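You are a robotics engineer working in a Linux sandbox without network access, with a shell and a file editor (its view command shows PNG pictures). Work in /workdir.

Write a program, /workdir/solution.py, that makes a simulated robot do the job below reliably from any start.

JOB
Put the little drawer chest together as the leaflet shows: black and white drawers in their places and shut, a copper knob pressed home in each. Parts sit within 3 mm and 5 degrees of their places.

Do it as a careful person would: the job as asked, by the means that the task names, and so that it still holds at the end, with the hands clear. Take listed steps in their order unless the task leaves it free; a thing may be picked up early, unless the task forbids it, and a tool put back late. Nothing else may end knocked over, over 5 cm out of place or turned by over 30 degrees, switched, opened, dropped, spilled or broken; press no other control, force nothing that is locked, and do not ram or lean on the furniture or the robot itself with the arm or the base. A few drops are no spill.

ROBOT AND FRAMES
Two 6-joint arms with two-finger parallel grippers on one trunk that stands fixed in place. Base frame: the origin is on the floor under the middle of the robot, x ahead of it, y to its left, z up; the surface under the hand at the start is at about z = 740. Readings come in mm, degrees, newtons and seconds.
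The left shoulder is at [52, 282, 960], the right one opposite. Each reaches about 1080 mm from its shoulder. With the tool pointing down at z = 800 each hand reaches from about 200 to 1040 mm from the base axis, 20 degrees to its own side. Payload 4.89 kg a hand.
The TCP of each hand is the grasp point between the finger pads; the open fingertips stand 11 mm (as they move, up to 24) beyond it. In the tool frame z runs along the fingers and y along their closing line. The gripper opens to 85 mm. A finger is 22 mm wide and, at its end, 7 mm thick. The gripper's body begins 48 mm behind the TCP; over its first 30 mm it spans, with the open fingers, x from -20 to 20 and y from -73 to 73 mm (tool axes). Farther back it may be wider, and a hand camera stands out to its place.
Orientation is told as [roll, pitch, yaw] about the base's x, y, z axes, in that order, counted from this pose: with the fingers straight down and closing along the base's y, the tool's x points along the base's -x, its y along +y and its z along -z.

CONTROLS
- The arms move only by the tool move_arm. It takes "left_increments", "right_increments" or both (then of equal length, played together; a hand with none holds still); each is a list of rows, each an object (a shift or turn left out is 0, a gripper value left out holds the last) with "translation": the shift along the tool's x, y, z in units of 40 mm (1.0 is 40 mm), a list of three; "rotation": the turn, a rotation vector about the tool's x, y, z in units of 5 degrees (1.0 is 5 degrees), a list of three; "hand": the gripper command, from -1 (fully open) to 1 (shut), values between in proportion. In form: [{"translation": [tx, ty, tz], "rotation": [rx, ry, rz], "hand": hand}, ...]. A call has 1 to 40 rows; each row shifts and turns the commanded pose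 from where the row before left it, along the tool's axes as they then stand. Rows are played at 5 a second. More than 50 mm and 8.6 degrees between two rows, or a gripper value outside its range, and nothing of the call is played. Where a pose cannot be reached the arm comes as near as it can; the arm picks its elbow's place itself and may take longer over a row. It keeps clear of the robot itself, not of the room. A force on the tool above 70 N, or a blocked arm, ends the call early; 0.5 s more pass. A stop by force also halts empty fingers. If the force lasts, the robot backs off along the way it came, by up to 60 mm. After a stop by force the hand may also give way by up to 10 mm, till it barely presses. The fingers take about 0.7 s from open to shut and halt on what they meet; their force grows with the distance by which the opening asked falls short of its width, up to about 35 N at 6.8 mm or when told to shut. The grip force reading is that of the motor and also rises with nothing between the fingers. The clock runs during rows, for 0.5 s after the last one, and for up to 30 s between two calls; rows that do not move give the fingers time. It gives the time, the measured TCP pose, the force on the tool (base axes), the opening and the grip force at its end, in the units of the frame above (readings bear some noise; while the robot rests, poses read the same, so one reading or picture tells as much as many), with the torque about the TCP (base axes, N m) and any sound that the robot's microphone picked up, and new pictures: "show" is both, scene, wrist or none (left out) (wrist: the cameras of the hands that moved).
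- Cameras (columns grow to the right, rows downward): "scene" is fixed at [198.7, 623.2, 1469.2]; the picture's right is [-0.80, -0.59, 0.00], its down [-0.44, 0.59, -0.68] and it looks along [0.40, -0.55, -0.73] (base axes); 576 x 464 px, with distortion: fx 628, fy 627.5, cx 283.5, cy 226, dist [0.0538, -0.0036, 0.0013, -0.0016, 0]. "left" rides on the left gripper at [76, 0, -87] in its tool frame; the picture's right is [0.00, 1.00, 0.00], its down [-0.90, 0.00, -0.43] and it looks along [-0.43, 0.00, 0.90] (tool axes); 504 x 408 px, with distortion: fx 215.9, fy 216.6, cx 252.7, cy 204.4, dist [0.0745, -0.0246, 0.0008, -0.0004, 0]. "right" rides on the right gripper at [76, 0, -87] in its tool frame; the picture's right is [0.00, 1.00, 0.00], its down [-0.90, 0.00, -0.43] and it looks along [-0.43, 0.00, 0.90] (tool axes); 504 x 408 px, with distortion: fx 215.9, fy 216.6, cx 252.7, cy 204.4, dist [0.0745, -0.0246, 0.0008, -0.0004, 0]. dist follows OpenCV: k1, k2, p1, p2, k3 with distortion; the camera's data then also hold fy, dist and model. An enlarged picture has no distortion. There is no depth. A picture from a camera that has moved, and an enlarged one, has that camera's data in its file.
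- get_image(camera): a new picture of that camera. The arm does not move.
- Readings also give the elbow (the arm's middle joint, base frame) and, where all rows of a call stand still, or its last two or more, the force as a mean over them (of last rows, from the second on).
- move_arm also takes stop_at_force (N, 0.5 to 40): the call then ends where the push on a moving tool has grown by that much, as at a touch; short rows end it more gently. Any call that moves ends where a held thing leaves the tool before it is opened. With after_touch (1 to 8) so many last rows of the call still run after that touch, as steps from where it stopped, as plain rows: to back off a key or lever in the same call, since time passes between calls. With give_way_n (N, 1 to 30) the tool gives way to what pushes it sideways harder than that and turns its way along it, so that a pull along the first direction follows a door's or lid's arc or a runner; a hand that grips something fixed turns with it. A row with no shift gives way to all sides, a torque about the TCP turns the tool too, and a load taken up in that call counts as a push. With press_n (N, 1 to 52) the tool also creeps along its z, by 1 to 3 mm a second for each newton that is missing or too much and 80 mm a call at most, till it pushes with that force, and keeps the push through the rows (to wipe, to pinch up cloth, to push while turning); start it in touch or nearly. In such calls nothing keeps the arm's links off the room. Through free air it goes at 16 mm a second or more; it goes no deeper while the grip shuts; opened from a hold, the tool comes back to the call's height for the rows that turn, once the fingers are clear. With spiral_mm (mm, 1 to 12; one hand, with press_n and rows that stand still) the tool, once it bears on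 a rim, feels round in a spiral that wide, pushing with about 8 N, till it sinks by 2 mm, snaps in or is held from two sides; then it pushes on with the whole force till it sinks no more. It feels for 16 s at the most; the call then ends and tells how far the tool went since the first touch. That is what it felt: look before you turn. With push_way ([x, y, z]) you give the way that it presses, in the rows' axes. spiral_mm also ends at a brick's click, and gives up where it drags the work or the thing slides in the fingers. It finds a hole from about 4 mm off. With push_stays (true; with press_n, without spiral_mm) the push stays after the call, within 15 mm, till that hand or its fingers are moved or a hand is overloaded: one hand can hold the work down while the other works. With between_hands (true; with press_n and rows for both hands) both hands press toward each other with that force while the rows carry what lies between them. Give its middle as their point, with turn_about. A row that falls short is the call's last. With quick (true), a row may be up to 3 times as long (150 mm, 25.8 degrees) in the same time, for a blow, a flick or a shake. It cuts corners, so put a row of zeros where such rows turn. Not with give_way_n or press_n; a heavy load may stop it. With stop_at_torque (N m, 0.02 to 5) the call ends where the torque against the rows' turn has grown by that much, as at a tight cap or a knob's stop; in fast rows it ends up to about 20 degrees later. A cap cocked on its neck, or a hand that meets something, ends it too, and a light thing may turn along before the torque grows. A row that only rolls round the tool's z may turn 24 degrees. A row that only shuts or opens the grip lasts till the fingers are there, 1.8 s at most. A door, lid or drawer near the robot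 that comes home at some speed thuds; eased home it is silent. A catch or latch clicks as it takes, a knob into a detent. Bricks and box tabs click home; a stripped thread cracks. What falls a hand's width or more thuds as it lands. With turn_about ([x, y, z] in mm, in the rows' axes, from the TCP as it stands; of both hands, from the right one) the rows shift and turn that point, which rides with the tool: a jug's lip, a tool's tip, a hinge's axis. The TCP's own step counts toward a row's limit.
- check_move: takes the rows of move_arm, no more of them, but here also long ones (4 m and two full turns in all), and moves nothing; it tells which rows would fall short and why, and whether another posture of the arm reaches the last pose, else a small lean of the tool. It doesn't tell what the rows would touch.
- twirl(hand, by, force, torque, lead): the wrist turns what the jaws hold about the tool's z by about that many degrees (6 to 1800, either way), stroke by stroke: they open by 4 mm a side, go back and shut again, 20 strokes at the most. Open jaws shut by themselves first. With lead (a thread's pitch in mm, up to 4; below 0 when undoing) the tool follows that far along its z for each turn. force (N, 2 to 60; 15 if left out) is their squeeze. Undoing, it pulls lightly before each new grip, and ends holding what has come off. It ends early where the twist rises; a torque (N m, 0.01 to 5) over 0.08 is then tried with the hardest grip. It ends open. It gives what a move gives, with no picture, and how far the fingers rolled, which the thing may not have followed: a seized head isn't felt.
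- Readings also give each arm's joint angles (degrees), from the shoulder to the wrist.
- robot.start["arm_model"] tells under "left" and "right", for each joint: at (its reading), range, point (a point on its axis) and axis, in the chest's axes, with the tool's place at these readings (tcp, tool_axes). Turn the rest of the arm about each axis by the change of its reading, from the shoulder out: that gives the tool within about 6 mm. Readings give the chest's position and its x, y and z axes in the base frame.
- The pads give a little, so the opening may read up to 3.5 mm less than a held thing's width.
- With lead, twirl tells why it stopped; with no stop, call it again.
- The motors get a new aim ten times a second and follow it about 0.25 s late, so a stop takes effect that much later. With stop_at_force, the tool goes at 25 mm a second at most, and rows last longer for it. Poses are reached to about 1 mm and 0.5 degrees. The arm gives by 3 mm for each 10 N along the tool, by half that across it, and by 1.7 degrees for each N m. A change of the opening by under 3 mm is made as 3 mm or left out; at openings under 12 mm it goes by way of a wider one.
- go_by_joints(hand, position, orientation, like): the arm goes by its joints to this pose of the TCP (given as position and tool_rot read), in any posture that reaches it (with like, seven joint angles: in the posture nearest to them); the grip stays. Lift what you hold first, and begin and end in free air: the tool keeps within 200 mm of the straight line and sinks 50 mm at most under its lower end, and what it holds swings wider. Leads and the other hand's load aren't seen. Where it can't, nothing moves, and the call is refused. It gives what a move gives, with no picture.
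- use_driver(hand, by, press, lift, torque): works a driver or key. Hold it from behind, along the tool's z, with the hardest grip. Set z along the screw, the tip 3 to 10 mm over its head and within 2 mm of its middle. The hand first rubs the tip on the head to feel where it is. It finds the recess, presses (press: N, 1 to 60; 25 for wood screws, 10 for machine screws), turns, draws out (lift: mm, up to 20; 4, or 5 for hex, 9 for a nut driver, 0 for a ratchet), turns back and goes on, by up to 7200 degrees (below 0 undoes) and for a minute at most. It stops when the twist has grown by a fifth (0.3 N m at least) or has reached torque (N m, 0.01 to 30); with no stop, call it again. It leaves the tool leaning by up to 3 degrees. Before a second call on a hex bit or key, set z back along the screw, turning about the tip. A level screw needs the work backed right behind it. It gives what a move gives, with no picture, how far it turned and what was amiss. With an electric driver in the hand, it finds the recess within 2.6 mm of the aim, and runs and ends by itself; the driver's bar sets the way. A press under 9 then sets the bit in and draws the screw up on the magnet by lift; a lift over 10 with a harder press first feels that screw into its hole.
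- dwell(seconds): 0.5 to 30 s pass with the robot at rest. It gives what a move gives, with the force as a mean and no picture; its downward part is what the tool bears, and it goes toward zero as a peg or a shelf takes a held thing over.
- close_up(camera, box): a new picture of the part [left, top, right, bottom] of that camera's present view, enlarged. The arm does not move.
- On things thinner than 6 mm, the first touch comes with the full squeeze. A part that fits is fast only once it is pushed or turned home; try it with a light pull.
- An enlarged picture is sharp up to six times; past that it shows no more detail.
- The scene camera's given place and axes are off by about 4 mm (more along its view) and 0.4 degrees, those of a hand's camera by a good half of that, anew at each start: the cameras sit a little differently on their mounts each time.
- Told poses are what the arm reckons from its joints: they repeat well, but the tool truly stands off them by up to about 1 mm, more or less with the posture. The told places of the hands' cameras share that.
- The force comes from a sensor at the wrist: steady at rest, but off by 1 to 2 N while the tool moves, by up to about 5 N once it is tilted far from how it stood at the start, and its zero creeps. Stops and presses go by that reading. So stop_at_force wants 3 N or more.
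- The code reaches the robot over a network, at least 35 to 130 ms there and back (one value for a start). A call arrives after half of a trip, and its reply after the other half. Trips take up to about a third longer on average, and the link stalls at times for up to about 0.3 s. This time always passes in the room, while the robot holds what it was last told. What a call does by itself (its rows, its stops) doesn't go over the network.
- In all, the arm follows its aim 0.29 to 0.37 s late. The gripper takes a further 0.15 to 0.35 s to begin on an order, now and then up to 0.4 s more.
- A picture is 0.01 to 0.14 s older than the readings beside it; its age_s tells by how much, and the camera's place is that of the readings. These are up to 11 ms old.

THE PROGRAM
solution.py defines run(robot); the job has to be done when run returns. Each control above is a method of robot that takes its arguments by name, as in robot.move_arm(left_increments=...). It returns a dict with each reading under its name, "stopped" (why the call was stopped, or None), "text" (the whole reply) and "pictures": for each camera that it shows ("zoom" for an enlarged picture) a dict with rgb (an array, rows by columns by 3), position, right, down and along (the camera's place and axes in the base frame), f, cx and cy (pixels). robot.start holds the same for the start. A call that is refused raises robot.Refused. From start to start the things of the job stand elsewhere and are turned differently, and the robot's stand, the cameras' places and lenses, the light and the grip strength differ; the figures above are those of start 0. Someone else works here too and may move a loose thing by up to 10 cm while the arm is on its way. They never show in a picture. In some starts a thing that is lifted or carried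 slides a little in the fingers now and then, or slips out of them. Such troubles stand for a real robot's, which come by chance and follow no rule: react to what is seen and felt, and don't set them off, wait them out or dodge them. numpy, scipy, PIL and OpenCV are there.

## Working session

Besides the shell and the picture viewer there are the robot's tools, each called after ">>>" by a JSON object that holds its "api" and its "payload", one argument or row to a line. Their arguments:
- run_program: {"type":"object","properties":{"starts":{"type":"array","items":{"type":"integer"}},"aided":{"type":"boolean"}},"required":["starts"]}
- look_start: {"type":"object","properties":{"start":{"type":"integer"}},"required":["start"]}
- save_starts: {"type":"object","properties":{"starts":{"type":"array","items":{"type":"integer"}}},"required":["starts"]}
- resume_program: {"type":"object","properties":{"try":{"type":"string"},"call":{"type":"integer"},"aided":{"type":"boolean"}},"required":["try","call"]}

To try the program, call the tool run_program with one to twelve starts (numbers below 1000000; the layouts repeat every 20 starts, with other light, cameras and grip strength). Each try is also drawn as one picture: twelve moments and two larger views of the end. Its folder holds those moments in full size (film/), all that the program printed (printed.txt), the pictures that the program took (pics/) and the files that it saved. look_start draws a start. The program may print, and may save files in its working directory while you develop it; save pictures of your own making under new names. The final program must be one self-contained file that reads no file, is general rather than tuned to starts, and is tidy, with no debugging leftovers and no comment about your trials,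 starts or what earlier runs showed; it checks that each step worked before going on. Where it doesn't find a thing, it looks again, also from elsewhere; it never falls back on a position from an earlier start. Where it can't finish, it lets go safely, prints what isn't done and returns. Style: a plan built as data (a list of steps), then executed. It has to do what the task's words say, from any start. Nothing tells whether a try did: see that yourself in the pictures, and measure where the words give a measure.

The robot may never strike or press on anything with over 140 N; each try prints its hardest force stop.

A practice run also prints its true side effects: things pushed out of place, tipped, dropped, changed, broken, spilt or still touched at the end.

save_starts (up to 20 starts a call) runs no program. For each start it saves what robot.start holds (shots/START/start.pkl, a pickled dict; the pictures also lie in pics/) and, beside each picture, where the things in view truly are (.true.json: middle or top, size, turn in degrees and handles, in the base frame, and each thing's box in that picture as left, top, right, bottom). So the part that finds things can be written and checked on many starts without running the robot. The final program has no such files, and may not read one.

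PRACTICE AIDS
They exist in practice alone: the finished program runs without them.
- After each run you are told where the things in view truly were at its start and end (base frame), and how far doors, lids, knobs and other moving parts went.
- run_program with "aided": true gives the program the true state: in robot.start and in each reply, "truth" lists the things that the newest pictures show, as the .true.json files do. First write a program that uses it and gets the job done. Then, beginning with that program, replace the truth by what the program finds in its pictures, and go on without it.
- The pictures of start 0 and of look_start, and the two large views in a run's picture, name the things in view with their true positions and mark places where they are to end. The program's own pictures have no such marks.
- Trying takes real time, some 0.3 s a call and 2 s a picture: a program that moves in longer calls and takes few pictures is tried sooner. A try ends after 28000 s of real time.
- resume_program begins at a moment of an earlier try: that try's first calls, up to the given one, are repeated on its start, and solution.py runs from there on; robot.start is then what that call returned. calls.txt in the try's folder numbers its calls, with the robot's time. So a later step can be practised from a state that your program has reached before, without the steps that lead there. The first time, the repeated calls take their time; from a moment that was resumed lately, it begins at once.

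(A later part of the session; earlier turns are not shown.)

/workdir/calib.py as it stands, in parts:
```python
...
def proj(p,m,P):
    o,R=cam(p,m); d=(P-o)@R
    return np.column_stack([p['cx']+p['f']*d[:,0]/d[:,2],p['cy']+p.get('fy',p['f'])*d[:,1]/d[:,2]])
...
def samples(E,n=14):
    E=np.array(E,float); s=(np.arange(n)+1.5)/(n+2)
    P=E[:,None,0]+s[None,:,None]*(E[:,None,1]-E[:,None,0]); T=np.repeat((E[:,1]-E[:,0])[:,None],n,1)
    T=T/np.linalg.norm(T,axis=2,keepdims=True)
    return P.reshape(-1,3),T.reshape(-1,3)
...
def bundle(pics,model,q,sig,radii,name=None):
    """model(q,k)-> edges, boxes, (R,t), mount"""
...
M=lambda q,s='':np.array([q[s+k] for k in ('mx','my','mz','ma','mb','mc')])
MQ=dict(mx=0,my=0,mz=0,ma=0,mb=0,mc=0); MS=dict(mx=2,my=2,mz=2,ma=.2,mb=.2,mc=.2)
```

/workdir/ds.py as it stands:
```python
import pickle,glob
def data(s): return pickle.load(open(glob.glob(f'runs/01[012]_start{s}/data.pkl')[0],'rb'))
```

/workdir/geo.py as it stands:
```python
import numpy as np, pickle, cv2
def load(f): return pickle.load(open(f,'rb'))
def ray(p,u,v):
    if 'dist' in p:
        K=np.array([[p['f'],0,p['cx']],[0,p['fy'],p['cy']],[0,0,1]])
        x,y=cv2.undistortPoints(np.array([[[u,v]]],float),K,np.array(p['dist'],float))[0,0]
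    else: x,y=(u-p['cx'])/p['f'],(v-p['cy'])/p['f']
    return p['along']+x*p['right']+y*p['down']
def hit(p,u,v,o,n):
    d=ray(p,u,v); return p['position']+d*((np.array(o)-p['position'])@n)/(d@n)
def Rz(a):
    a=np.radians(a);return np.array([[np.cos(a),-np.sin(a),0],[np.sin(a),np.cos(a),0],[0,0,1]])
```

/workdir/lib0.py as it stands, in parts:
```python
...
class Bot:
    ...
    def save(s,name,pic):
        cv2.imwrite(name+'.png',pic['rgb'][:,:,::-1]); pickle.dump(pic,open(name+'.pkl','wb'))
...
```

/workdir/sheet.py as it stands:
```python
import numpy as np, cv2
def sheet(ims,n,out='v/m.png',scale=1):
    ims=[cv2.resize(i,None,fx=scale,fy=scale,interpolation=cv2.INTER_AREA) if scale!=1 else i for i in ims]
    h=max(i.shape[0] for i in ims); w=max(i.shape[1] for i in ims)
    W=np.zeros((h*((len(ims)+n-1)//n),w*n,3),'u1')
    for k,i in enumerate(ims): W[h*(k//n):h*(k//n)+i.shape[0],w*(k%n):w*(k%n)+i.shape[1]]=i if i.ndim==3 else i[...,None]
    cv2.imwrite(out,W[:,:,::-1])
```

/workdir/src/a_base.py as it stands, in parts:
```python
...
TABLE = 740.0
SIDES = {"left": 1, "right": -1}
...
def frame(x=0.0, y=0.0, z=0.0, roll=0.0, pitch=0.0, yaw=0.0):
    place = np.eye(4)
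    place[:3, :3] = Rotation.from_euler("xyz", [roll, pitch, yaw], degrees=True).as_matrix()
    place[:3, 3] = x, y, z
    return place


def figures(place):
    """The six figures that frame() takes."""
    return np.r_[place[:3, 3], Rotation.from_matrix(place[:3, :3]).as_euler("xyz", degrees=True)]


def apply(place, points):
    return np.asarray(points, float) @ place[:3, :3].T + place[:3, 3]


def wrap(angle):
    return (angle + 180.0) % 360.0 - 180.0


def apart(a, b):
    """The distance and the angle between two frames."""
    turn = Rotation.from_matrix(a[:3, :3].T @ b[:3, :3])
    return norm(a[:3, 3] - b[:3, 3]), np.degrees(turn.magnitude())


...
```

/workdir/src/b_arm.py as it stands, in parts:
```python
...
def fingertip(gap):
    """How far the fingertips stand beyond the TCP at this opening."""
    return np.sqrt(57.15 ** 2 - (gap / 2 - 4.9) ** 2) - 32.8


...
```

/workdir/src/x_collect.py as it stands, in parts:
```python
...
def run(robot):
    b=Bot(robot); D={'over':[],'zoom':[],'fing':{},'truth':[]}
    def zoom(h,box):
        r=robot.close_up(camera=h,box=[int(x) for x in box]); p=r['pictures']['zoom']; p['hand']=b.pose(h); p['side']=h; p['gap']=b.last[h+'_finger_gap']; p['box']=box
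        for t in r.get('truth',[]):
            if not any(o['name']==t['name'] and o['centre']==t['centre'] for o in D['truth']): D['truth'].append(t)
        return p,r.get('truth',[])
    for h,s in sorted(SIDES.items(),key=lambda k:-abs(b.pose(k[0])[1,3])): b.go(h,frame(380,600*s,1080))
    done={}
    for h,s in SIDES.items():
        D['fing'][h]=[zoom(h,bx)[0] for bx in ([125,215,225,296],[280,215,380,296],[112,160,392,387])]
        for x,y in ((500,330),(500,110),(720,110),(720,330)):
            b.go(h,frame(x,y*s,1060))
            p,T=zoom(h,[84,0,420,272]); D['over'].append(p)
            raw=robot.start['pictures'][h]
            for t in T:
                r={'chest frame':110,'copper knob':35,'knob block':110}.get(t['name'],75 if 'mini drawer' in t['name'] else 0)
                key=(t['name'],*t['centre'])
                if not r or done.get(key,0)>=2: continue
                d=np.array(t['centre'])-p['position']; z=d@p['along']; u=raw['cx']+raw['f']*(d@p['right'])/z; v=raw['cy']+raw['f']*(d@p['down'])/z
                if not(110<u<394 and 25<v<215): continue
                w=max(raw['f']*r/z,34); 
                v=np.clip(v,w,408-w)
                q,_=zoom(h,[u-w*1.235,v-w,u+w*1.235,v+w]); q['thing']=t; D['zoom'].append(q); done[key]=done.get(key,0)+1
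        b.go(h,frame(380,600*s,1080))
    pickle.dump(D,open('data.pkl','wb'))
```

View /workdir/v/m.png

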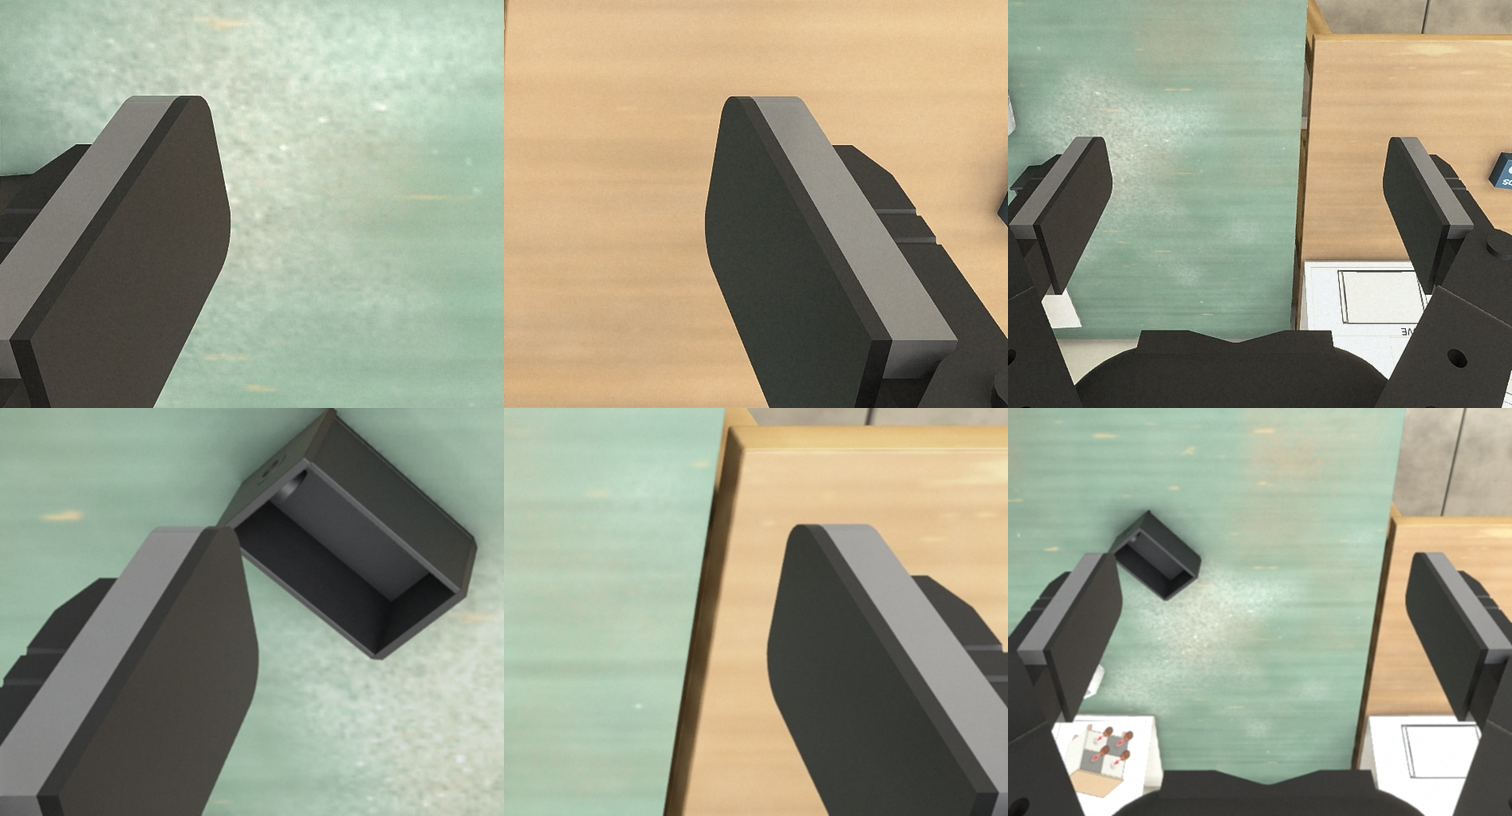

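View /workdir/v/m2.png

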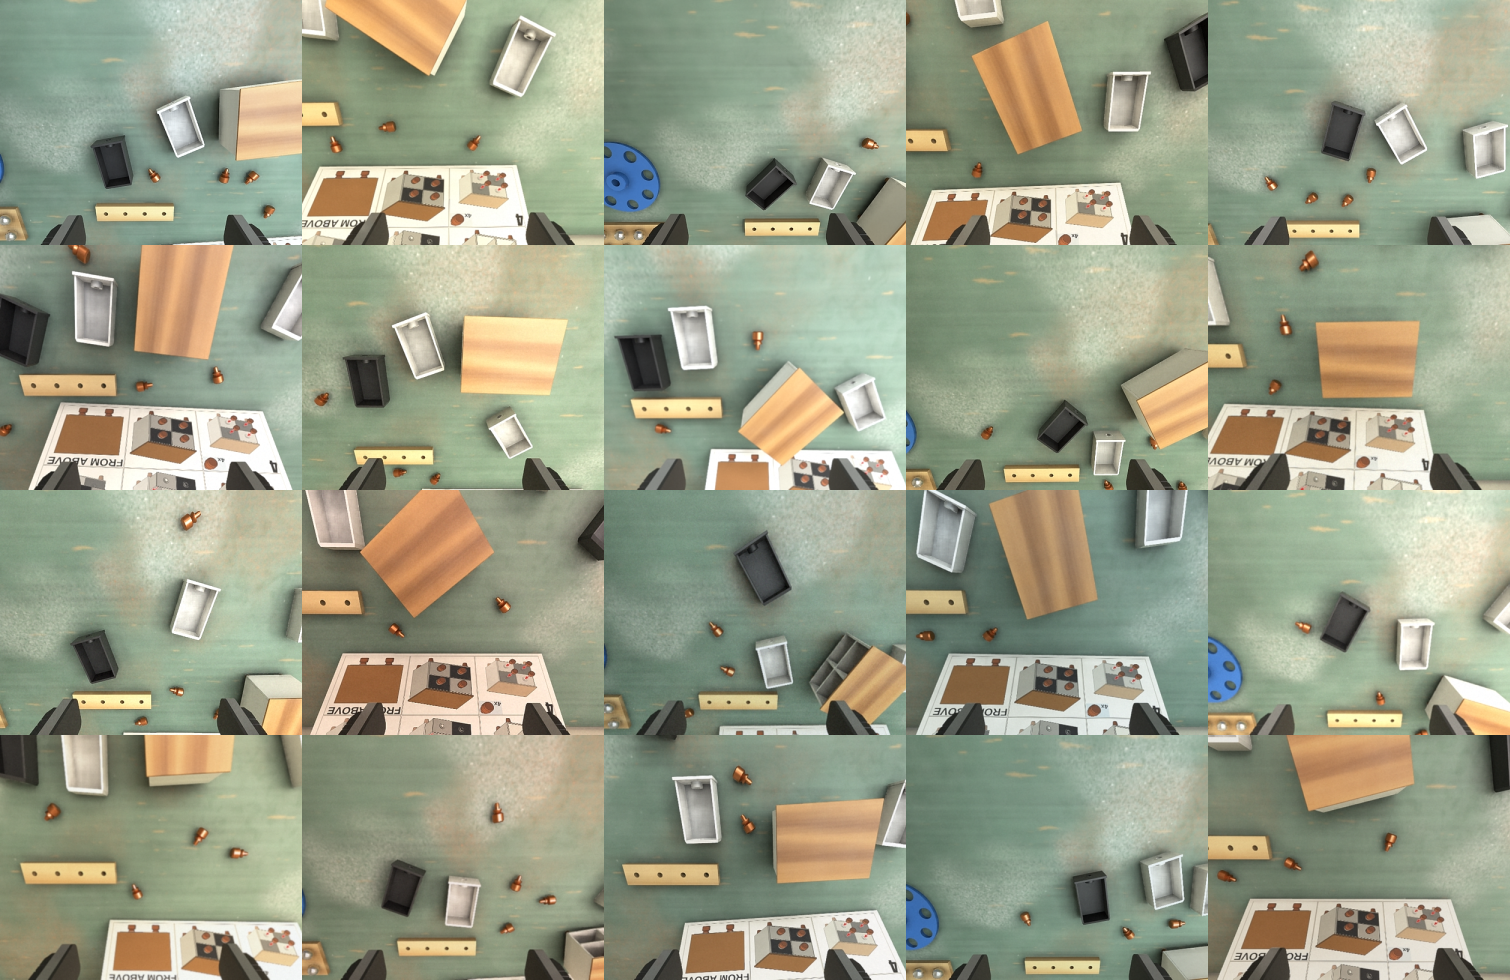

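```bash
cd /workdir; cat > cal3.py <<'E'
from calib import *; from ds import *
import io,contextlib
Ds=[data(s) for s in range(100,120)]
pics=[D['fing'][h][2] for D in Ds for h in ('left','right')]
def edges(g,gap):
    E=[]
    for s in (1,-1):
        y=gap/2
        E+=[[(-11,s*(y+g.a),g.tip+5),(-11,s*(y+g.a),g.top)],[(-11,s*(y+g.b),g.tip+5),(-11,s*(y+g.b),g.top)],[(11,s*y,g.tip+5),(11,s*y,g.top)],
            [(-11,s*(y+g.a),g.top),(-11,s*(y+g.b),g.top)],[(-6,s*y,g.tip),(6,s*y,g.tip)],[(-11,s*y,g.tip+g.c),(-11,s*(y+g.b),g.tip+g.c)]]
    return E
G=dict(a=1.8,b=7,tip=-10.3,top=27,c=1)
def one(p,G,m0,radii):
    def model(q,k):
        g=type('o',(),G); return edges(g,p['gap']),[],(p['hand'][:3,:3],p['hand'][:3,3]),M(q)
    # coarse search
    P,T=samples(edges(type('o',(),G),p['gap'])); P=P@p['hand'][:3,:3].T+p['hand'][:3,3]
    if m0 is None:
        img=cv2.GaussianBlur(np.sqrt(p['rgb'].astype('f4')),(0,0),1); gm=np.sqrt((cv2.Sobel(img,-1,1,0)**2+cv2.Sobel(img,-1,0,1)**2).sum(2)); gm=cv2.GaussianBlur(np.minimum(gm,8),(0,0),1.2)
        best=max(((gm[tuple(np.clip(proj(p,np.array([x,y,z,0,0,0.]),P).round().astype(int),0,[503,407]).T[::-1])].mean(),x,y,z) for x in np.arange(-6,6.1,.75) for y in np.arange(-6,6.1,.75) for z in range(-9,10,2)))
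        m0=dict(MQ,mx=best[1],my=best[2],mz=best[3])
    with contextlib.redirect_stdout(io.StringIO()): return bundle([p],model,dict(m0),dict(mx=4,my=4,mz=4),radii)
ms=[one(p,G,None,[3,3,2]) for p in pics]
q=dict(G); sig=dict(a=1,b=1,tip=2,top=2,c=2)
for k,m in enumerate(ms):
    for a in MQ: q[f'{k}{a}']=m[a]
    for a in ('mx','my','mz'): sig[f'{k}{a}']=3
idx=list(range(0,40,4))
def model(q,k):
    p=pics[idx[k]]; return edges(type('o',(),q),p['gap']),[],(p['hand'][:3,:3],p['hand'][:3,3]),M(q,str(idx[k]))
sig={k:v for k,v in sig.items() if not k[0].isdigit() or int(k[:-2]) in idx}
with contextlib.redirect_stdout(io.StringIO()): q=bundle([pics[i] for i in idx],model,q,sig,[4,3,2,2,2],'v/m.png')
G={k:q[k] for k in G}; print(G)
ms=np.array([M(one(p,G,None,[3,2,2]))[:3] for p in pics]); print(ms.mean(0),ms.std(0),abs(ms).max(0)); print({p['gap'] for p in pics})
p=load('runs/009_start19/fright.pkl')
im=cv2.imread('v/m.png'); cv2.imwrite('v/m.png',im[:408])
E
python cal3.py
```

```text
{'a': np.float64(1.4110535669984203), 'b': np.float64(6.495917705732246), 'tip': np.float64(-10.367963823066356), 'top': np.float64(27.169286141684896), 'c': np.float64(3.659390408519693)}
[ 0.31  1.3  -0.41] [1.69 1.54 2.62] [4.64 4.53 5.48]
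{85.0, 85.3, 85.1, 85.2}
```

View /workdir/v/m.png

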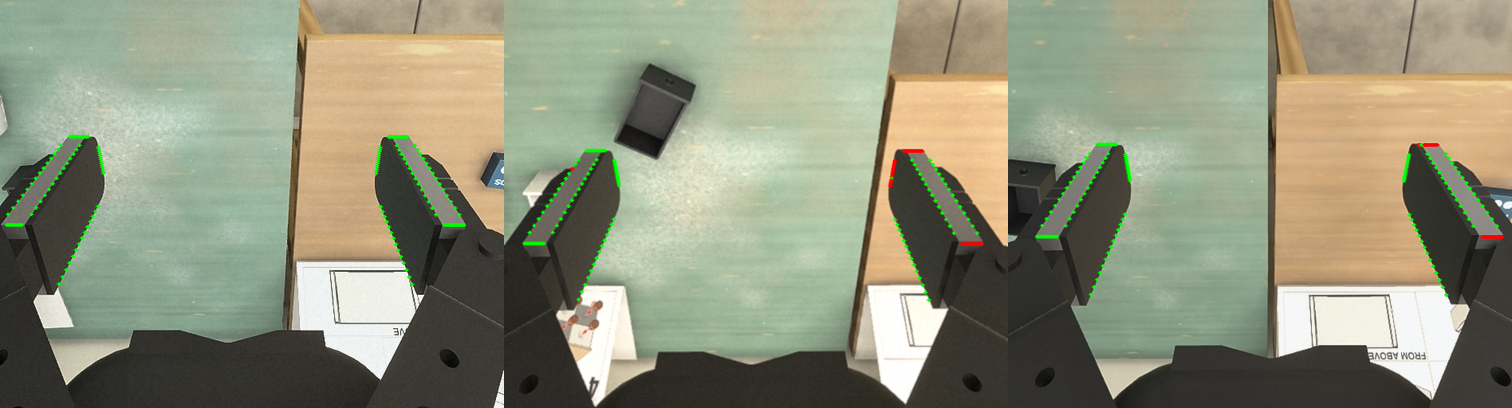

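```bash
cd /workdir; cat > cal4.py <<'E'
from calib import *; from ds import *; from sheet import *
# rectify side views of knobs into the plane through their axis, square to the view
out=[]
for s in range(100,120):
    for p in data(s)['zoom']:
        t=p['thing']
        if t['name']!='copper knob': continue
        c=np.array(t['centre'],float); a=Rz(t['yaw'])[:,0]; v=c-p['position']; d=np.linalg.norm(v); v/=d
        out.append((abs(v@a),s,p,c,a,v))
out.sort(key=lambda o:o[0]); ims=[]
for e,s,p,c,a,v in out[:6]:
    b=np.cross(v,a); b/=np.linalg.norm(b)
    X,Y=np.meshgrid(np.arange(-21,21,1/12),np.arange(-14,14,1/12))
    u=proj(p,np.zeros(6),(c+X[...,None]*a+Y[...,None]*b).reshape(-1,3)).reshape(*X.shape,2).astype('f4')
    im=cv2.remap(p['rgb'],u[...,0],u[...,1],cv2.INTER_CUBIC)
    for k in range(-20,21): cv2.line(im,(252+12*k,0),(252+12*k,16 if k%5 else 336),(255,255,255) if k else (255,255,0),1)
    ims.append(im); print(e,s)
sheet(ims,3)
E
python cal4.py
```

```text
0.003425324410404552 116
0.005252486902080561 112
0.0055632187426445075 112
0.006484771268604574 113
0.008442113165068002 119
0.01047701206291651 117
```

View /workdir/v/m.png

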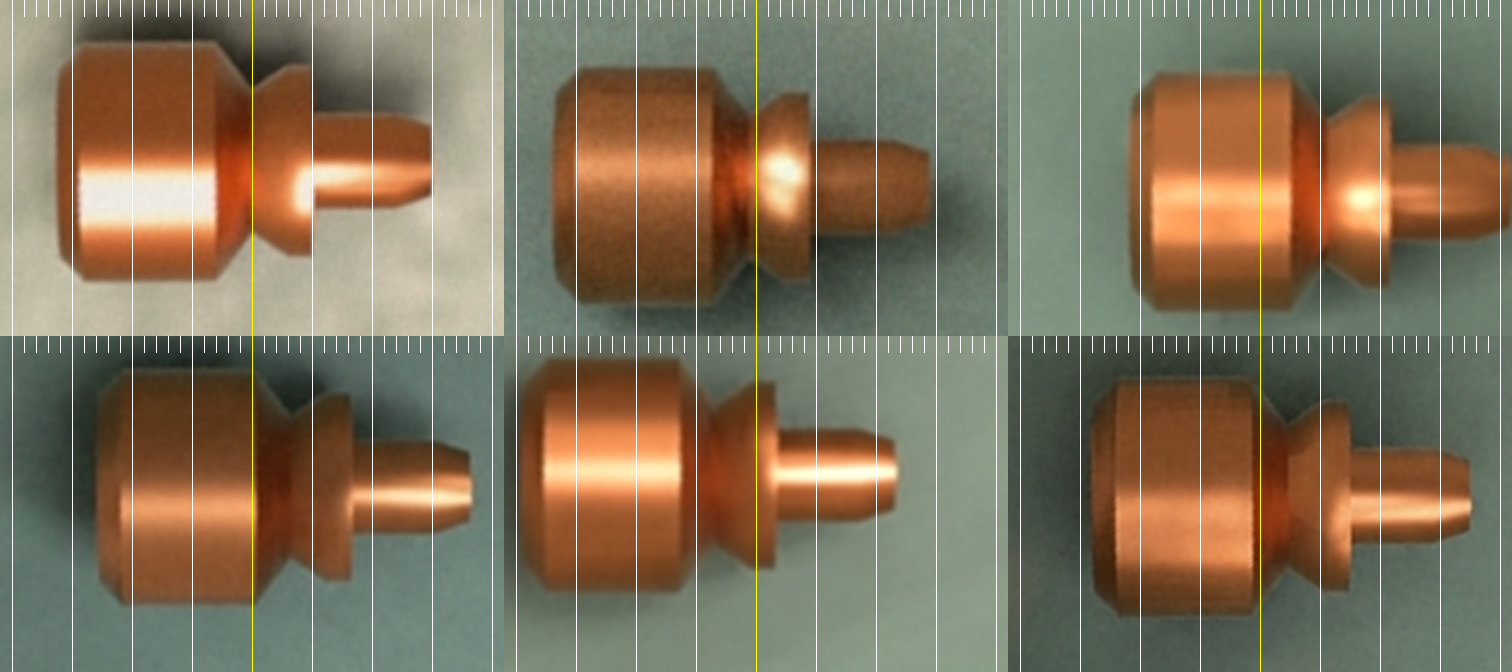

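```bash
cd /workdir; cat > src/c_shapes.py <<'E'
# ---------------------------------------------------------------- the shapes of the things

def box(x0, x1, y0, y1, z0, z1):
    """A box as the frame at its middle and its half sizes."""
    return frame((x0 + x1) / 2, (y0 + y1) / 2, (z0 + z1) / 2), np.abs([x1 - x0, y1 - y0, z1 - z0]) / 2


def box_lines(solid):
    corners = apply(solid[0], solid[1] * list(itertools.product((-1, 1), repeat=3)))
    return [(corners[i], corners[i + bit]) for i in range(8) for bit in (1, 2, 4) if not i & bit]


def loop(*corners):
    return list(zip(corners, corners[1:] + corners[:1]))


def mirrored(lines):
    return lines + [np.multiply(line, [1, -1, 1]) for line in lines]


def dotted(lines, spacing):
    """Rows of a point and the line's direction, all along these lines."""
    rows = []
    for a, b in np.array(lines, float):
        count = max(2, round(norm(b - a) / spacing))
        rows += [(*(a + (b - a) * (i + 1) / (count + 1)), *(b - a) / norm(b - a)) for i in range(count)]
    return np.array(rows)


def ring(x, z, radius, count):
    """The same for a circle about a line along x."""
    turns = np.linspace(0, 2 * np.pi, count, endpoint=False)
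    return np.array([(x, radius * c, z + radius * s, 0, -s, c) for c, s in zip(np.cos(turns), np.sin(turns))])


CHEST_FRONT, CHEST_BACK, CHEST_TOP = -47.7, 48.2, 115.5
CHEST_RADIUS = 84.0
DRAWER_FRONT, HOLE_HEIGHT = -47.0, 20.0
KNOB_END, KNOB_TIP = -15.5, 15.5
KNOB_PROFILE = np.array([(KNOB_END, 8), (-13.5, 10), (-2.2, 10), (0.7, 6), (4, 8), (5.5, 8),
                         (5.51, 3.95), (12, 3.95), (KNOB_TIP, 2.7)])
KNOB_HOME = frame(DRAWER_FRONT - 5.5, 0, HOLE_HEIGHT)
GRIP_WIDTH = {"drawer": 56.4, "knob": 20.0}
RESTING_HEIGHT = {"chest": 0.0, "drawer": 0.0, "knob": 10.0, "block": 0.0}

SOLIDS = {
    "chest": [box(-50.4, 50.4, -66.7, 66.7, 111.5, CHEST_TOP), box(CHEST_FRONT, CHEST_BACK, -63.7, 63.7, 16, 111.5)],
    "drawer": [box(DRAWER_FRONT, -43.2, -29.9, 29.9, 0, 44), box(-43.2, 42, -28.2, 28.2, 0, 40),
               box(42, 47, -26.2, 26.2, 2, 38)],
    "knob": [box(KNOB_END, 5.5, -10, 10, -10, 10), box(5.5, KNOB_TIP, -4, 4, -4, 4)],
    "block": [box(-90, 90, -20, 20, 0, 16)],
}
SOLIDS["chest"] += [box(x - 7, x + 7, y - 7, y + 7, 0, 16) for x in (-38, 38) for y in (-52, 52)]

CUBBY_LINES = mirrored([line for low, high in ((19.5, 62), (65.5, 108)) for line in loop(
    (CHEST_FRONT, 1.8, low), (CHEST_FRONT, 60.2, low), (CHEST_FRONT, 60.2, high), (CHEST_FRONT, 1.8, high))])
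EDGES = {
    "chest": dotted(box_lines(SOLIDS["chest"][0]) + box_lines(SOLIDS["chest"][1]) + CUBBY_LINES, 6),
    "drawer": np.r_[
        dotted(box_lines(SOLIDS["drawer"][0]) + box_lines(SOLIDS["drawer"][2])[-2:]
               + mirrored([((-43.2, 28.2, 0), (42, 28.2, 0)), ((-43.2, 28.2, 40), (42, 28.2, 40)),
                           ((42, 28.2, 0), (42, 28.2, 40)), ((47, 26.2, 2), (47, 26.2, 38)),
                           ((-43.2, 25.2, 40), (41.8, 25.2, 40)), ((41.8, 0, 40), (41.8, 25.2, 40))]), 3.5),
        ring(DRAWER_FRONT, HOLE_HEIGHT, 5.1, 20)],
    "block": dotted(box_lines(SOLIDS["block"][0]), 5),
}


def knob_edges(eye):
    """The rims and the outline of a knob that can be seen from this eye, in the knob's frame."""
    lines = []
    for (x0, r0), (x1, r1) in zip(KNOB_PROFILE, KNOB_PROFILE[1:]):
        graze = (r0 + (r1 - r0) / (x1 - x0) * (eye[0] - x0)) / np.hypot(*eye[1:])
        if abs(graze) < 1:
            for turn in np.arctan2(eye[2], eye[1]) + np.array([-1, 1]) * np.arccos(graze):
                lines.append([(x, r * np.cos(turn), r * np.sin(turn)) for x, r in ((x0, r0), (x1, r1))])
    rims = [ring(x, 0, r, int(4 * r)) for x, r in KNOB_PROFILE[[0, 1, 2, 5, 8]]]
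    edges = np.vstack(rims + ([dotted(lines, 0.8)] if lines else []))
    toward = (eye - edges[:, :3]) / norm(eye - edges[:, :3], axis=1, keepdims=True)
    trail = edges[:, None, :3] + np.arange(0.7, 32, 0.7)[:, None] * toward[:, None]
    inside = norm(trail[..., 1:], axis=2) < np.interp(trail[..., 0], *KNOB_PROFILE.T, left=0, right=0) - 0.08
    return edges[~inside.any(axis=1)]


def finger_edges(gap):
    tip, y = -fingertip(gap), gap / 2
    root = tip + 37.5
    return dotted(mirrored([
        ((-11, y + 1.4, tip + 5), (-11, y + 1.4, root)), ((-11, y + 6.5, tip + 5), (-11, y + 6.5, root)),
        ((11, y, tip + 5), (11, y, root)), ((-11, y + 1.4, root), (-11, y + 6.5, root)),
        ((-6, y, tip), (6, y, tip)), ((-11, y, tip + 3.7), (-11, y + 6.5, tip + 3.7))]), 0.8)


def hand_solids(gap):
    tip, y = -fingertip(gap), gap / 2
    fingers = [box(-width, width, s * y, s * (y + thick), tip + low, 45)
               for s in (-1, 1) for width, thick, low in ((11, 7, 0), (8, 14, 14), (16, 34, 40))]
    return fingers + [box(-20, 20, -75, 75, 45, 80)]


def moved(place, solids):
    return [(place @ middle, half) for middle, half in solids]


def hidden(points, eye, solids):
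    """Which points lie behind one of these boxes."""
    behind = np.zeros(len(points), bool)
    for middle, half in solids:
        start = apply(inv(middle), points)
        way = apply(inv(middle), eye) - start + 1e-9
        enter, leave = np.sort([(0.35 - half - start) / way, (half - 0.35 - start) / way], axis=0)
        behind |= (leave.min(axis=1) > np.maximum(enter.max(axis=1), 0)) & (enter.max(axis=1) < 1)
    return behind


def clearance(spheres, solids):
    """The least distance between these spheres and these boxes."""
    least = np.inf
    for middle, half in solids:
        beyond = np.abs((spheres[:, :3] - middle[:3, 3]) @ middle[:3, :3]) - half
        distance = norm(np.maximum(beyond, 0), axis=1) + np.minimum(beyond.max(axis=1), 0)
        least = min(least, (distance - spheres[:, 3]).min())
    return least


@dataclass(eq=False)
class Thing:
    kind: str
    place: np.ndarray
    colour: str = ""

    @property
    def solids(self):
        return moved(self.place, SOLIDS[self.kind])

    def edges(self, place, eye):
        """Its edges that it does not hide itself, were it at this place."""
        eye = apply(inv(place), eye)
        if self.kind == "knob":
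            return knob_edges(eye)
        return EDGES[self.kind][~hidden(EDGES[self.kind][:, :3], eye, SOLIDS[self.kind])]


E
cat > src/d_vision.py <<'E'
# ---------------------------------------------------------------- pictures

def edge_field(rgb, blur):
    """For each pixel a complex number: its size tells how clear an edge is, its angle is twice the normal's."""
    smooth = cv2.GaussianBlur(np.sqrt(rgb + 8), (0, 0), blur)
    slope = cv2.Sobel(smooth, -1, 1, 0) + 1j * cv2.Sobel(smooth, -1, 0, 1)
    power = (np.abs(slope) ** 2).sum(axis=2)
    return (slope ** 2).sum(axis=2) / (power + 4 * np.median(power[power > 1e-6]) + 0.5)


def sample(image, pixels):
    pixels = np.atleast_2d(pixels[..., 0]), np.atleast_2d(pixels[..., 1])
    return cv2.remap(image, *np.float32(pixels), cv2.INTER_LINEAR, borderMode=cv2.BORDER_REPLICATE)


class View:
    """An enlarged picture, which has no distortion, and the camera that took it."""

    def __init__(self, picture, correction, solids):
        self.rgb = picture["rgb"].astype(np.float32)
        self.size = np.array(self.rgb.shape[1::-1])
        self.axes = np.column_stack([picture["right"], picture["down"], picture["along"]])
        self.eye = picture["position"] + correction
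        self.focal, self.centre = picture["f"], np.array([picture["cx"], picture["cy"]])
        self.solids = solids
        self.field = edge_field(self.rgb, 0.9)

    def project(self, points):
        seen = (np.asarray(points, float) - self.eye) @ self.axes
        return self.centre + self.focal * seen[..., :2] / np.maximum(seen[..., 2:], 1)

    def shows(self, points, border=3):
        pixels = self.project(points)
        return ((pixels > border) & (pixels < self.size - border)).all(axis=-1)

    def at_height(self, pixel, z):
        way = self.axes @ np.r_[(pixel - self.centre) / self.focal, 1]
        return self.eye + way * (z - self.eye[2]) / way[2]

    def colour(self, points):
        return np.median(sample(self.rgb, self.project(points))[0], axis=0)

    def trace(self, edges, place):
        """Where these edges fall, their normals, and how the six figures of a small move shift them."""
        pixels = self.project(apply(place, edges[:, :3]))
        along = (self.project(apply(place, edges[:, :3] + 0.1 * edges[:, 3:])) - pixels) @ [1, 1j]
        shifts = [self.project(apply(place @ frame(*nudge), edges[:, :3])) - pixels for nudge in 0.1 * np.eye(6)]
        return pixels, 1j * along / (np.abs(along) + 1e-9), 10 * np.stack(shifts, axis=2)

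    def match(self, pixels, normals, blur):
        """How well the picture's edges agree with these, from -1 to 1, for each set of pixels."""
        field = cv2.GaussianBlur(np.dstack([self.field.real, self.field.imag]).astype(np.float32), (0, 0), blur)
        return ((sample(field, pixels) @ [1, 1j]) * np.conj(normals ** 2)).real.mean(axis=1)

    def offsets(self, pixels, normals, reach):
        """How far along each normal the nearest clear edge lies, and where there is one."""
        steps = np.arange(-reach - 1, reach + 1.1, 0.5)
        smooth = cv2.GaussianBlur(np.sqrt(self.rgb + 8), (0, 0), 0.7)
        lines = [(pixels @ [1, 1j])[:, None] + (steps + aside) * normals[:, None] for aside in (-1.5j, 0, 1.5j)]
        profile = sum(sample(smooth, np.dstack([line.real, line.imag])) for line in lines) / 3
        slope = norm(profile[:, 2:] - profile[:, :-2], axis=2)
        before, here, after, steps = slope[:, :-2], slope[:, 1:-1], slope[:, 2:], steps[2:-2]
        merit = ((here > before) & (here >= after) & (here > 0.2)) * np.sqrt(here) * np.exp(-(steps / reach) ** 2)
        exact = steps + 0.25 * (before - after) / np.minimum(before - 2 * here + after, -1e-6)
        return exact[np.arange(len(pixels)), merit.argmax(axis=1)], merit.max(axis=1) > 0

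    def fit(self, edges_at, guess, span, solids=()):
        """Moves a shape from the guess till its edges lie on the picture's; gives its place and the match.

        span tells how far each of the six figures may be off. The three widest are searched on ever
        finer grids, then all are settled by least squares.
        """
        def in_sight(place):
            edges = edges_at(place, self.eye)
            points = apply(place, edges[:, :3])
            return edges[self.shows(points) & ~hidden(points, self.eye, solids)]

        place, span = guess, np.array(span, float)
        coarse = np.where(span >= np.sort(span)[-3], span, 0) * (span > 1)
        grid = np.array(list(itertools.product(*[np.linspace(-s, s, 11 if s else 1) for s in coarse])))
        for scale in (1, 0.35):
            edges = in_sight(place)
            if len(edges) < 20:
                return guess, 0.0
            pixels, normals, shifts = self.trace(edges, place)
            blur = 0.09 * scale * (np.abs(shifts).mean(axis=0) * coarse).max()
            trials = pixels + np.einsum("npk,gk->gnp", shifts, scale * grid)
            place = place @ frame(*scale * grid[self.match(trials, normals, max(blur, 1)).argmax()])
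        stiffness = np.diag(1 / (span + 1e-4) ** 2)
        for reach in (4, 3, 2, 2):
            edges = in_sight(place)
            if len(edges) < 20:
                return guess, 0.0
            pixels, normals, shifts = self.trace(edges, place)
            offsets, found = self.offsets(pixels, normals, reach)
            effect = shifts[:, 0] * normals.real[:, None] + shifts[:, 1] * normals.imag[:, None]
            step, astray = np.zeros(6), figures(inv(guess) @ place)
            for _ in range(6):
                weighted = effect.T * found / (1 + (3 * (offsets - effect @ step) / reach) ** 2) / 4
                step = np.linalg.solve(weighted @ effect + stiffness, weighted @ offsets - stiffness @ astray)
            place = place @ frame(*step)
        return place, self.match(*self.trace(edges, place)[:2], 0.5)[0]


E
cat > dev.py <<'E'
import glob,types,sys,time
import numpy as np, cv2
from sheet import sheet
from ds import data
np.set_printoptions(precision=2,suppress=True,linewidth=170)
exec(''.join(open(f).read() for f in sorted(glob.glob('src/[a-w]_*.py'))))
def draw(view,thing,place,solids=(),edges=None,im=None):
    if im is None: im=view.rgb.astype('u1').copy()
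    E=thing.edges(place,view.eye) if edges is None else edges
    P=apply(place,E[:,:3]); P=P[~hidden(P,view.eye,solids)]
    for a in view.project(P): cv2.circle(im,(int(a[0]*16),int(a[1]*16)),16,(255,0,255),-1,cv2.LINE_AA,4)
    return im
def label(im,t): cv2.putText(im,t,(5,22),0,.7,(255,0,0),2); return im
def tkind(t):
    n=t['name']; return 'chest' if n=='chest frame' else 'drawer' if 'mini drawer' in n else 'knob' if n=='copper knob' else 'block' if n=='knob block' else None
def tplace(t):
    k=tkind(t); return frame(*t['centre'][:2],TABLE+RESTING_HEIGHT[k],yaw=t['yaw']+(90 if k in('chest','drawer') else 0))
def calib(D,h):
    p=D['fing'][h][2]; v=View(p,0,[]); E=finger_edges(p['gap'])
    pl,sc=v.fit(lambda *a:E,p['hand'],(8,8,8,.3,.3,.3))
    return -(inv(p['hand'])@pl)[:3,3],sc,figures(inv(p['hand'])@pl)
def mkview(p,cal): return View(p,p['hand'][:3,:3]@cal[p['side']],moved(p['hand'],hand_solids(p['gap'])))
E
cat > t1.py <<'E'
from dev import *
rng=np.random.default_rng(0); res={}; cs=[]; bad=[]
t0=time.time()
for s in range(100,120):
    D=data(s); c={h:calib(D,h) for h in SIDES}; cs+=[(c[h][1],*c[h][2]) for h in SIDES]; cal={h:c[h][0] for h in c}
    T=[Thing(tkind(t),tplace(t)) for t in D['truth'] if tkind(t)]
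    for p in D['zoom']:
        v=mkview(p,cal); t=p['thing']; th=Thing(tkind(t),tplace(t))
        sol=v.solids+[b for o in T if apart(o.place,th.place)[0]>3 for b in o.solids]
        out=[]
        for flip in (0,180):
            g=th.place@frame(*rng.uniform(-4,4,2),yaw=rng.uniform(-4,4)+flip)
            out.append(v.fit(th.edges,g,(8,8,1,0,0,8),sol))
        e=figures(out[0][0])-figures(th.place); e[5]=wrap(e[5])
        res.setdefault(t['name'],[]).append((*e[[0,1,2,5]],out[0][1],out[0][1]-out[1][1],SIDES[p['side']]))
        if norm(e[:2])>4 or abs(e[5])>4 or out[0][1]<.3 or (th.kind=='drawer' and out[0][1]<out[1][1]+.02): bad.append(label(draw(v,th,out[0][0],sol),f'{s} {e[[0,1,5]]} {out[0][1]:.2f} {out[1][1]:.2f}'))
cs=np.array(cs); print('cal',cs.mean(0),cs.std(0),cs.min(0))
for k,r in res.items():
    r=np.array(r); print(k,len(r),'\n mean',r.mean(0),'std',r.std(0),'\n min',r.min(0),'max',r.max(0))
print(len(bad),time.time()-t0)
if bad: sheet(bad[:12],4,scale=.75)
E
python t1.py
```

```text
cal [ 0.94 -1.01 -0.32 -1.12 -0.06  0.01 -0.  ] [0.02 1.9  1.69 2.38 0.13 0.08 0.13] [ 0.91 -4.51 -4.62 -4.99 -0.3  -0.2  -0.36]
white mini drawer 79 
 mean [ 0.23 -0.54  1.31  0.1   0.84  0.21  0.67] std [1.19 1.11 0.54 0.35 0.06 0.07 0.74] 
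 min [-2.08 -4.06  0.16 -0.48  0.66  0.11 -1.  ] max [2.94 1.3  2.53 0.9  0.92 0.4  1.  ]
copper knob 159 
 mean [ 0.43 -0.44 -0.15 -0.01  0.72  0.51  0.18] std [1.35 1.25 0.16 0.4  0.09 0.09 0.98] 
 min [-2.47 -4.6  -0.54 -1.11  0.    0.   -1.  ] max [4.49 2.53 0.24 1.14 0.82 0.65 1.  ]
chest frame 39 
 mean [ 0.   -0.34  0.67  0.16  0.9   0.08  0.74] std [1.13 1.1  0.59 0.32 0.03 0.13 0.67] 
 min [-2.48 -3.22 -1.23 -0.49  0.82 -0.05 -1.  ] max [2.33 1.45 1.72 0.73 0.95 0.34 1.  ]
black mini drawer 73 
 mean [ 0.26 -0.36  0.94  0.12  0.83  0.22  0.26] std [1.34 1.08 0.67 0.38 0.04 0.07 0.97] 
 min [-2.28 -3.31 -1.08 -0.64  0.73  0.1  -1.  ] max [3.58 1.62 2.5  0.91 0.91 0.43 1.  ]
knob block 40 
 mean [ 0.2  -0.27  0.29  0.03  0.95 -0.   -0.6 ] std [1.   0.9  0.38 0.2  0.01 0.01 0.8 ] 
 min [-1.81 -1.77 -0.69 -0.41  0.9  -0.05 -1.  ] max [3.2  2.15 0.85 0.47 0.97 0.   1.  ]
7 71.93907737731934
```

View /workdir/v/m.png

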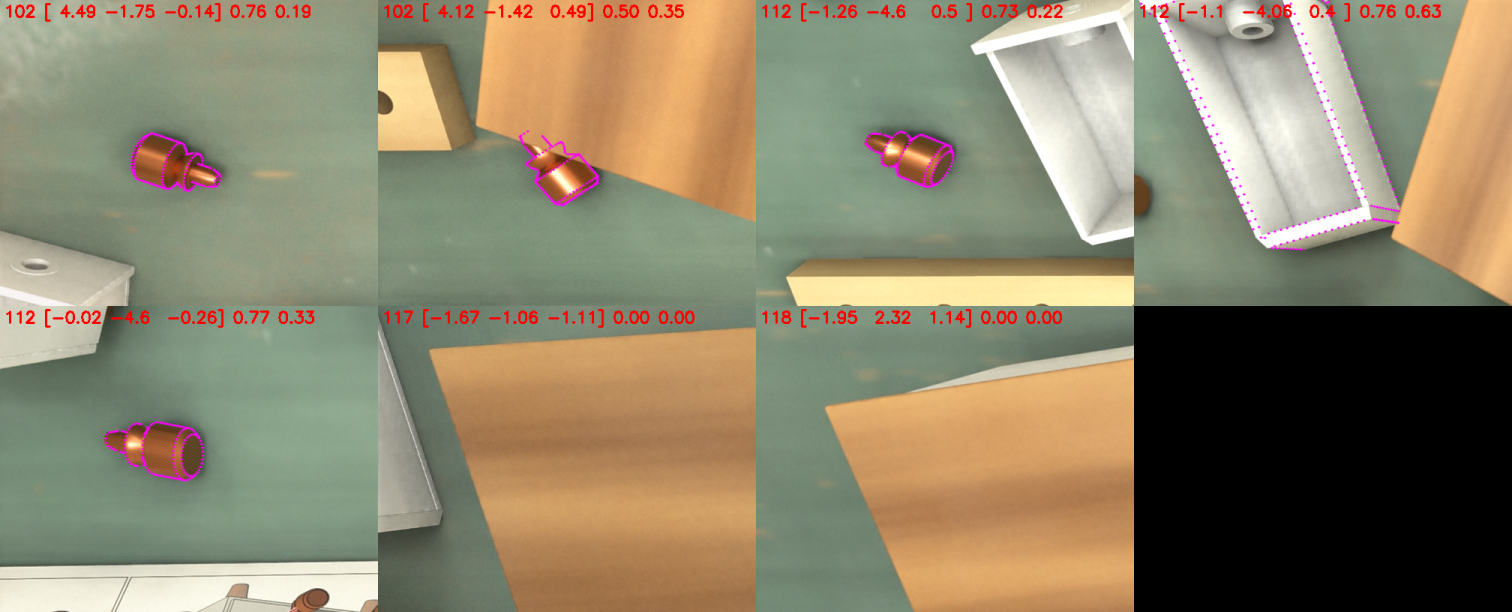

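```bash
cd /workdir; cat > t2.py <<'E'
from dev import *
# camera shift per hand from truth of chest/block/knobs (ray residuals), compared with finger calibration
rows=[]
for s in range(100,120):
    D=data(s); c={h:calib(D,h) for h in SIDES}; cal={h:c[h][0] for h in c}
    T=[Thing(tkind(t),tplace(t)) for t in D['truth'] if tkind(t)]
    for p in D['zoom']:
        v=mkview(p,cal); t=p['thing']; th=Thing(tkind(t),tplace(t))
        sol=v.solids+[b for o in T if apart(o.place,th.place)[0]>3 for b in o.solids]
        pl,sc=v.fit(th.edges,th.place,(8,8,0.01,0,0,8),sol)
        if sc<.5: continue
        cen=th.place[:3,3]+[0,0,{'chest':110,'drawer':30,'knob':0,'block':12}[th.kind]]
        d=cen-v.eye
        rows.append((*(pl[:2,3]-th.place[:2,3]),d[0]/-d[2],d[1]/-d[2],SIDES[p['side']],*cal[p['side']]))
r=np.array(rows); np.save('v/r.npy',r)
for side in (1,-1):
    q=r[r[:,4]==side]; n=len(q)
    A=np.zeros((2*n,3)); A[:n,0]=1; A[n:,1]=1; A[:n,2]=q[:,2]; A[n:,2]=q[:,3]
    print(side,n,np.linalg.lstsq(A,np.r_[q[:,0],q[:,1]],rcond=None)[0],'mean cal',q[:,5:].mean(0))
print(np.polyfit(r[:,5],r[:,0],1),np.polyfit(r[:,6],r[:,1],1))
E
python t2.py
```

```text
1 245 [ 0.16 -0.54  0.86] mean cal [1.42 0.34 0.27]
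-1 142 [ 0.25 -0.05  0.64] mean cal [0.88 0.29 2.17]
[-0.15  0.54] [-0.18 -0.37]
```

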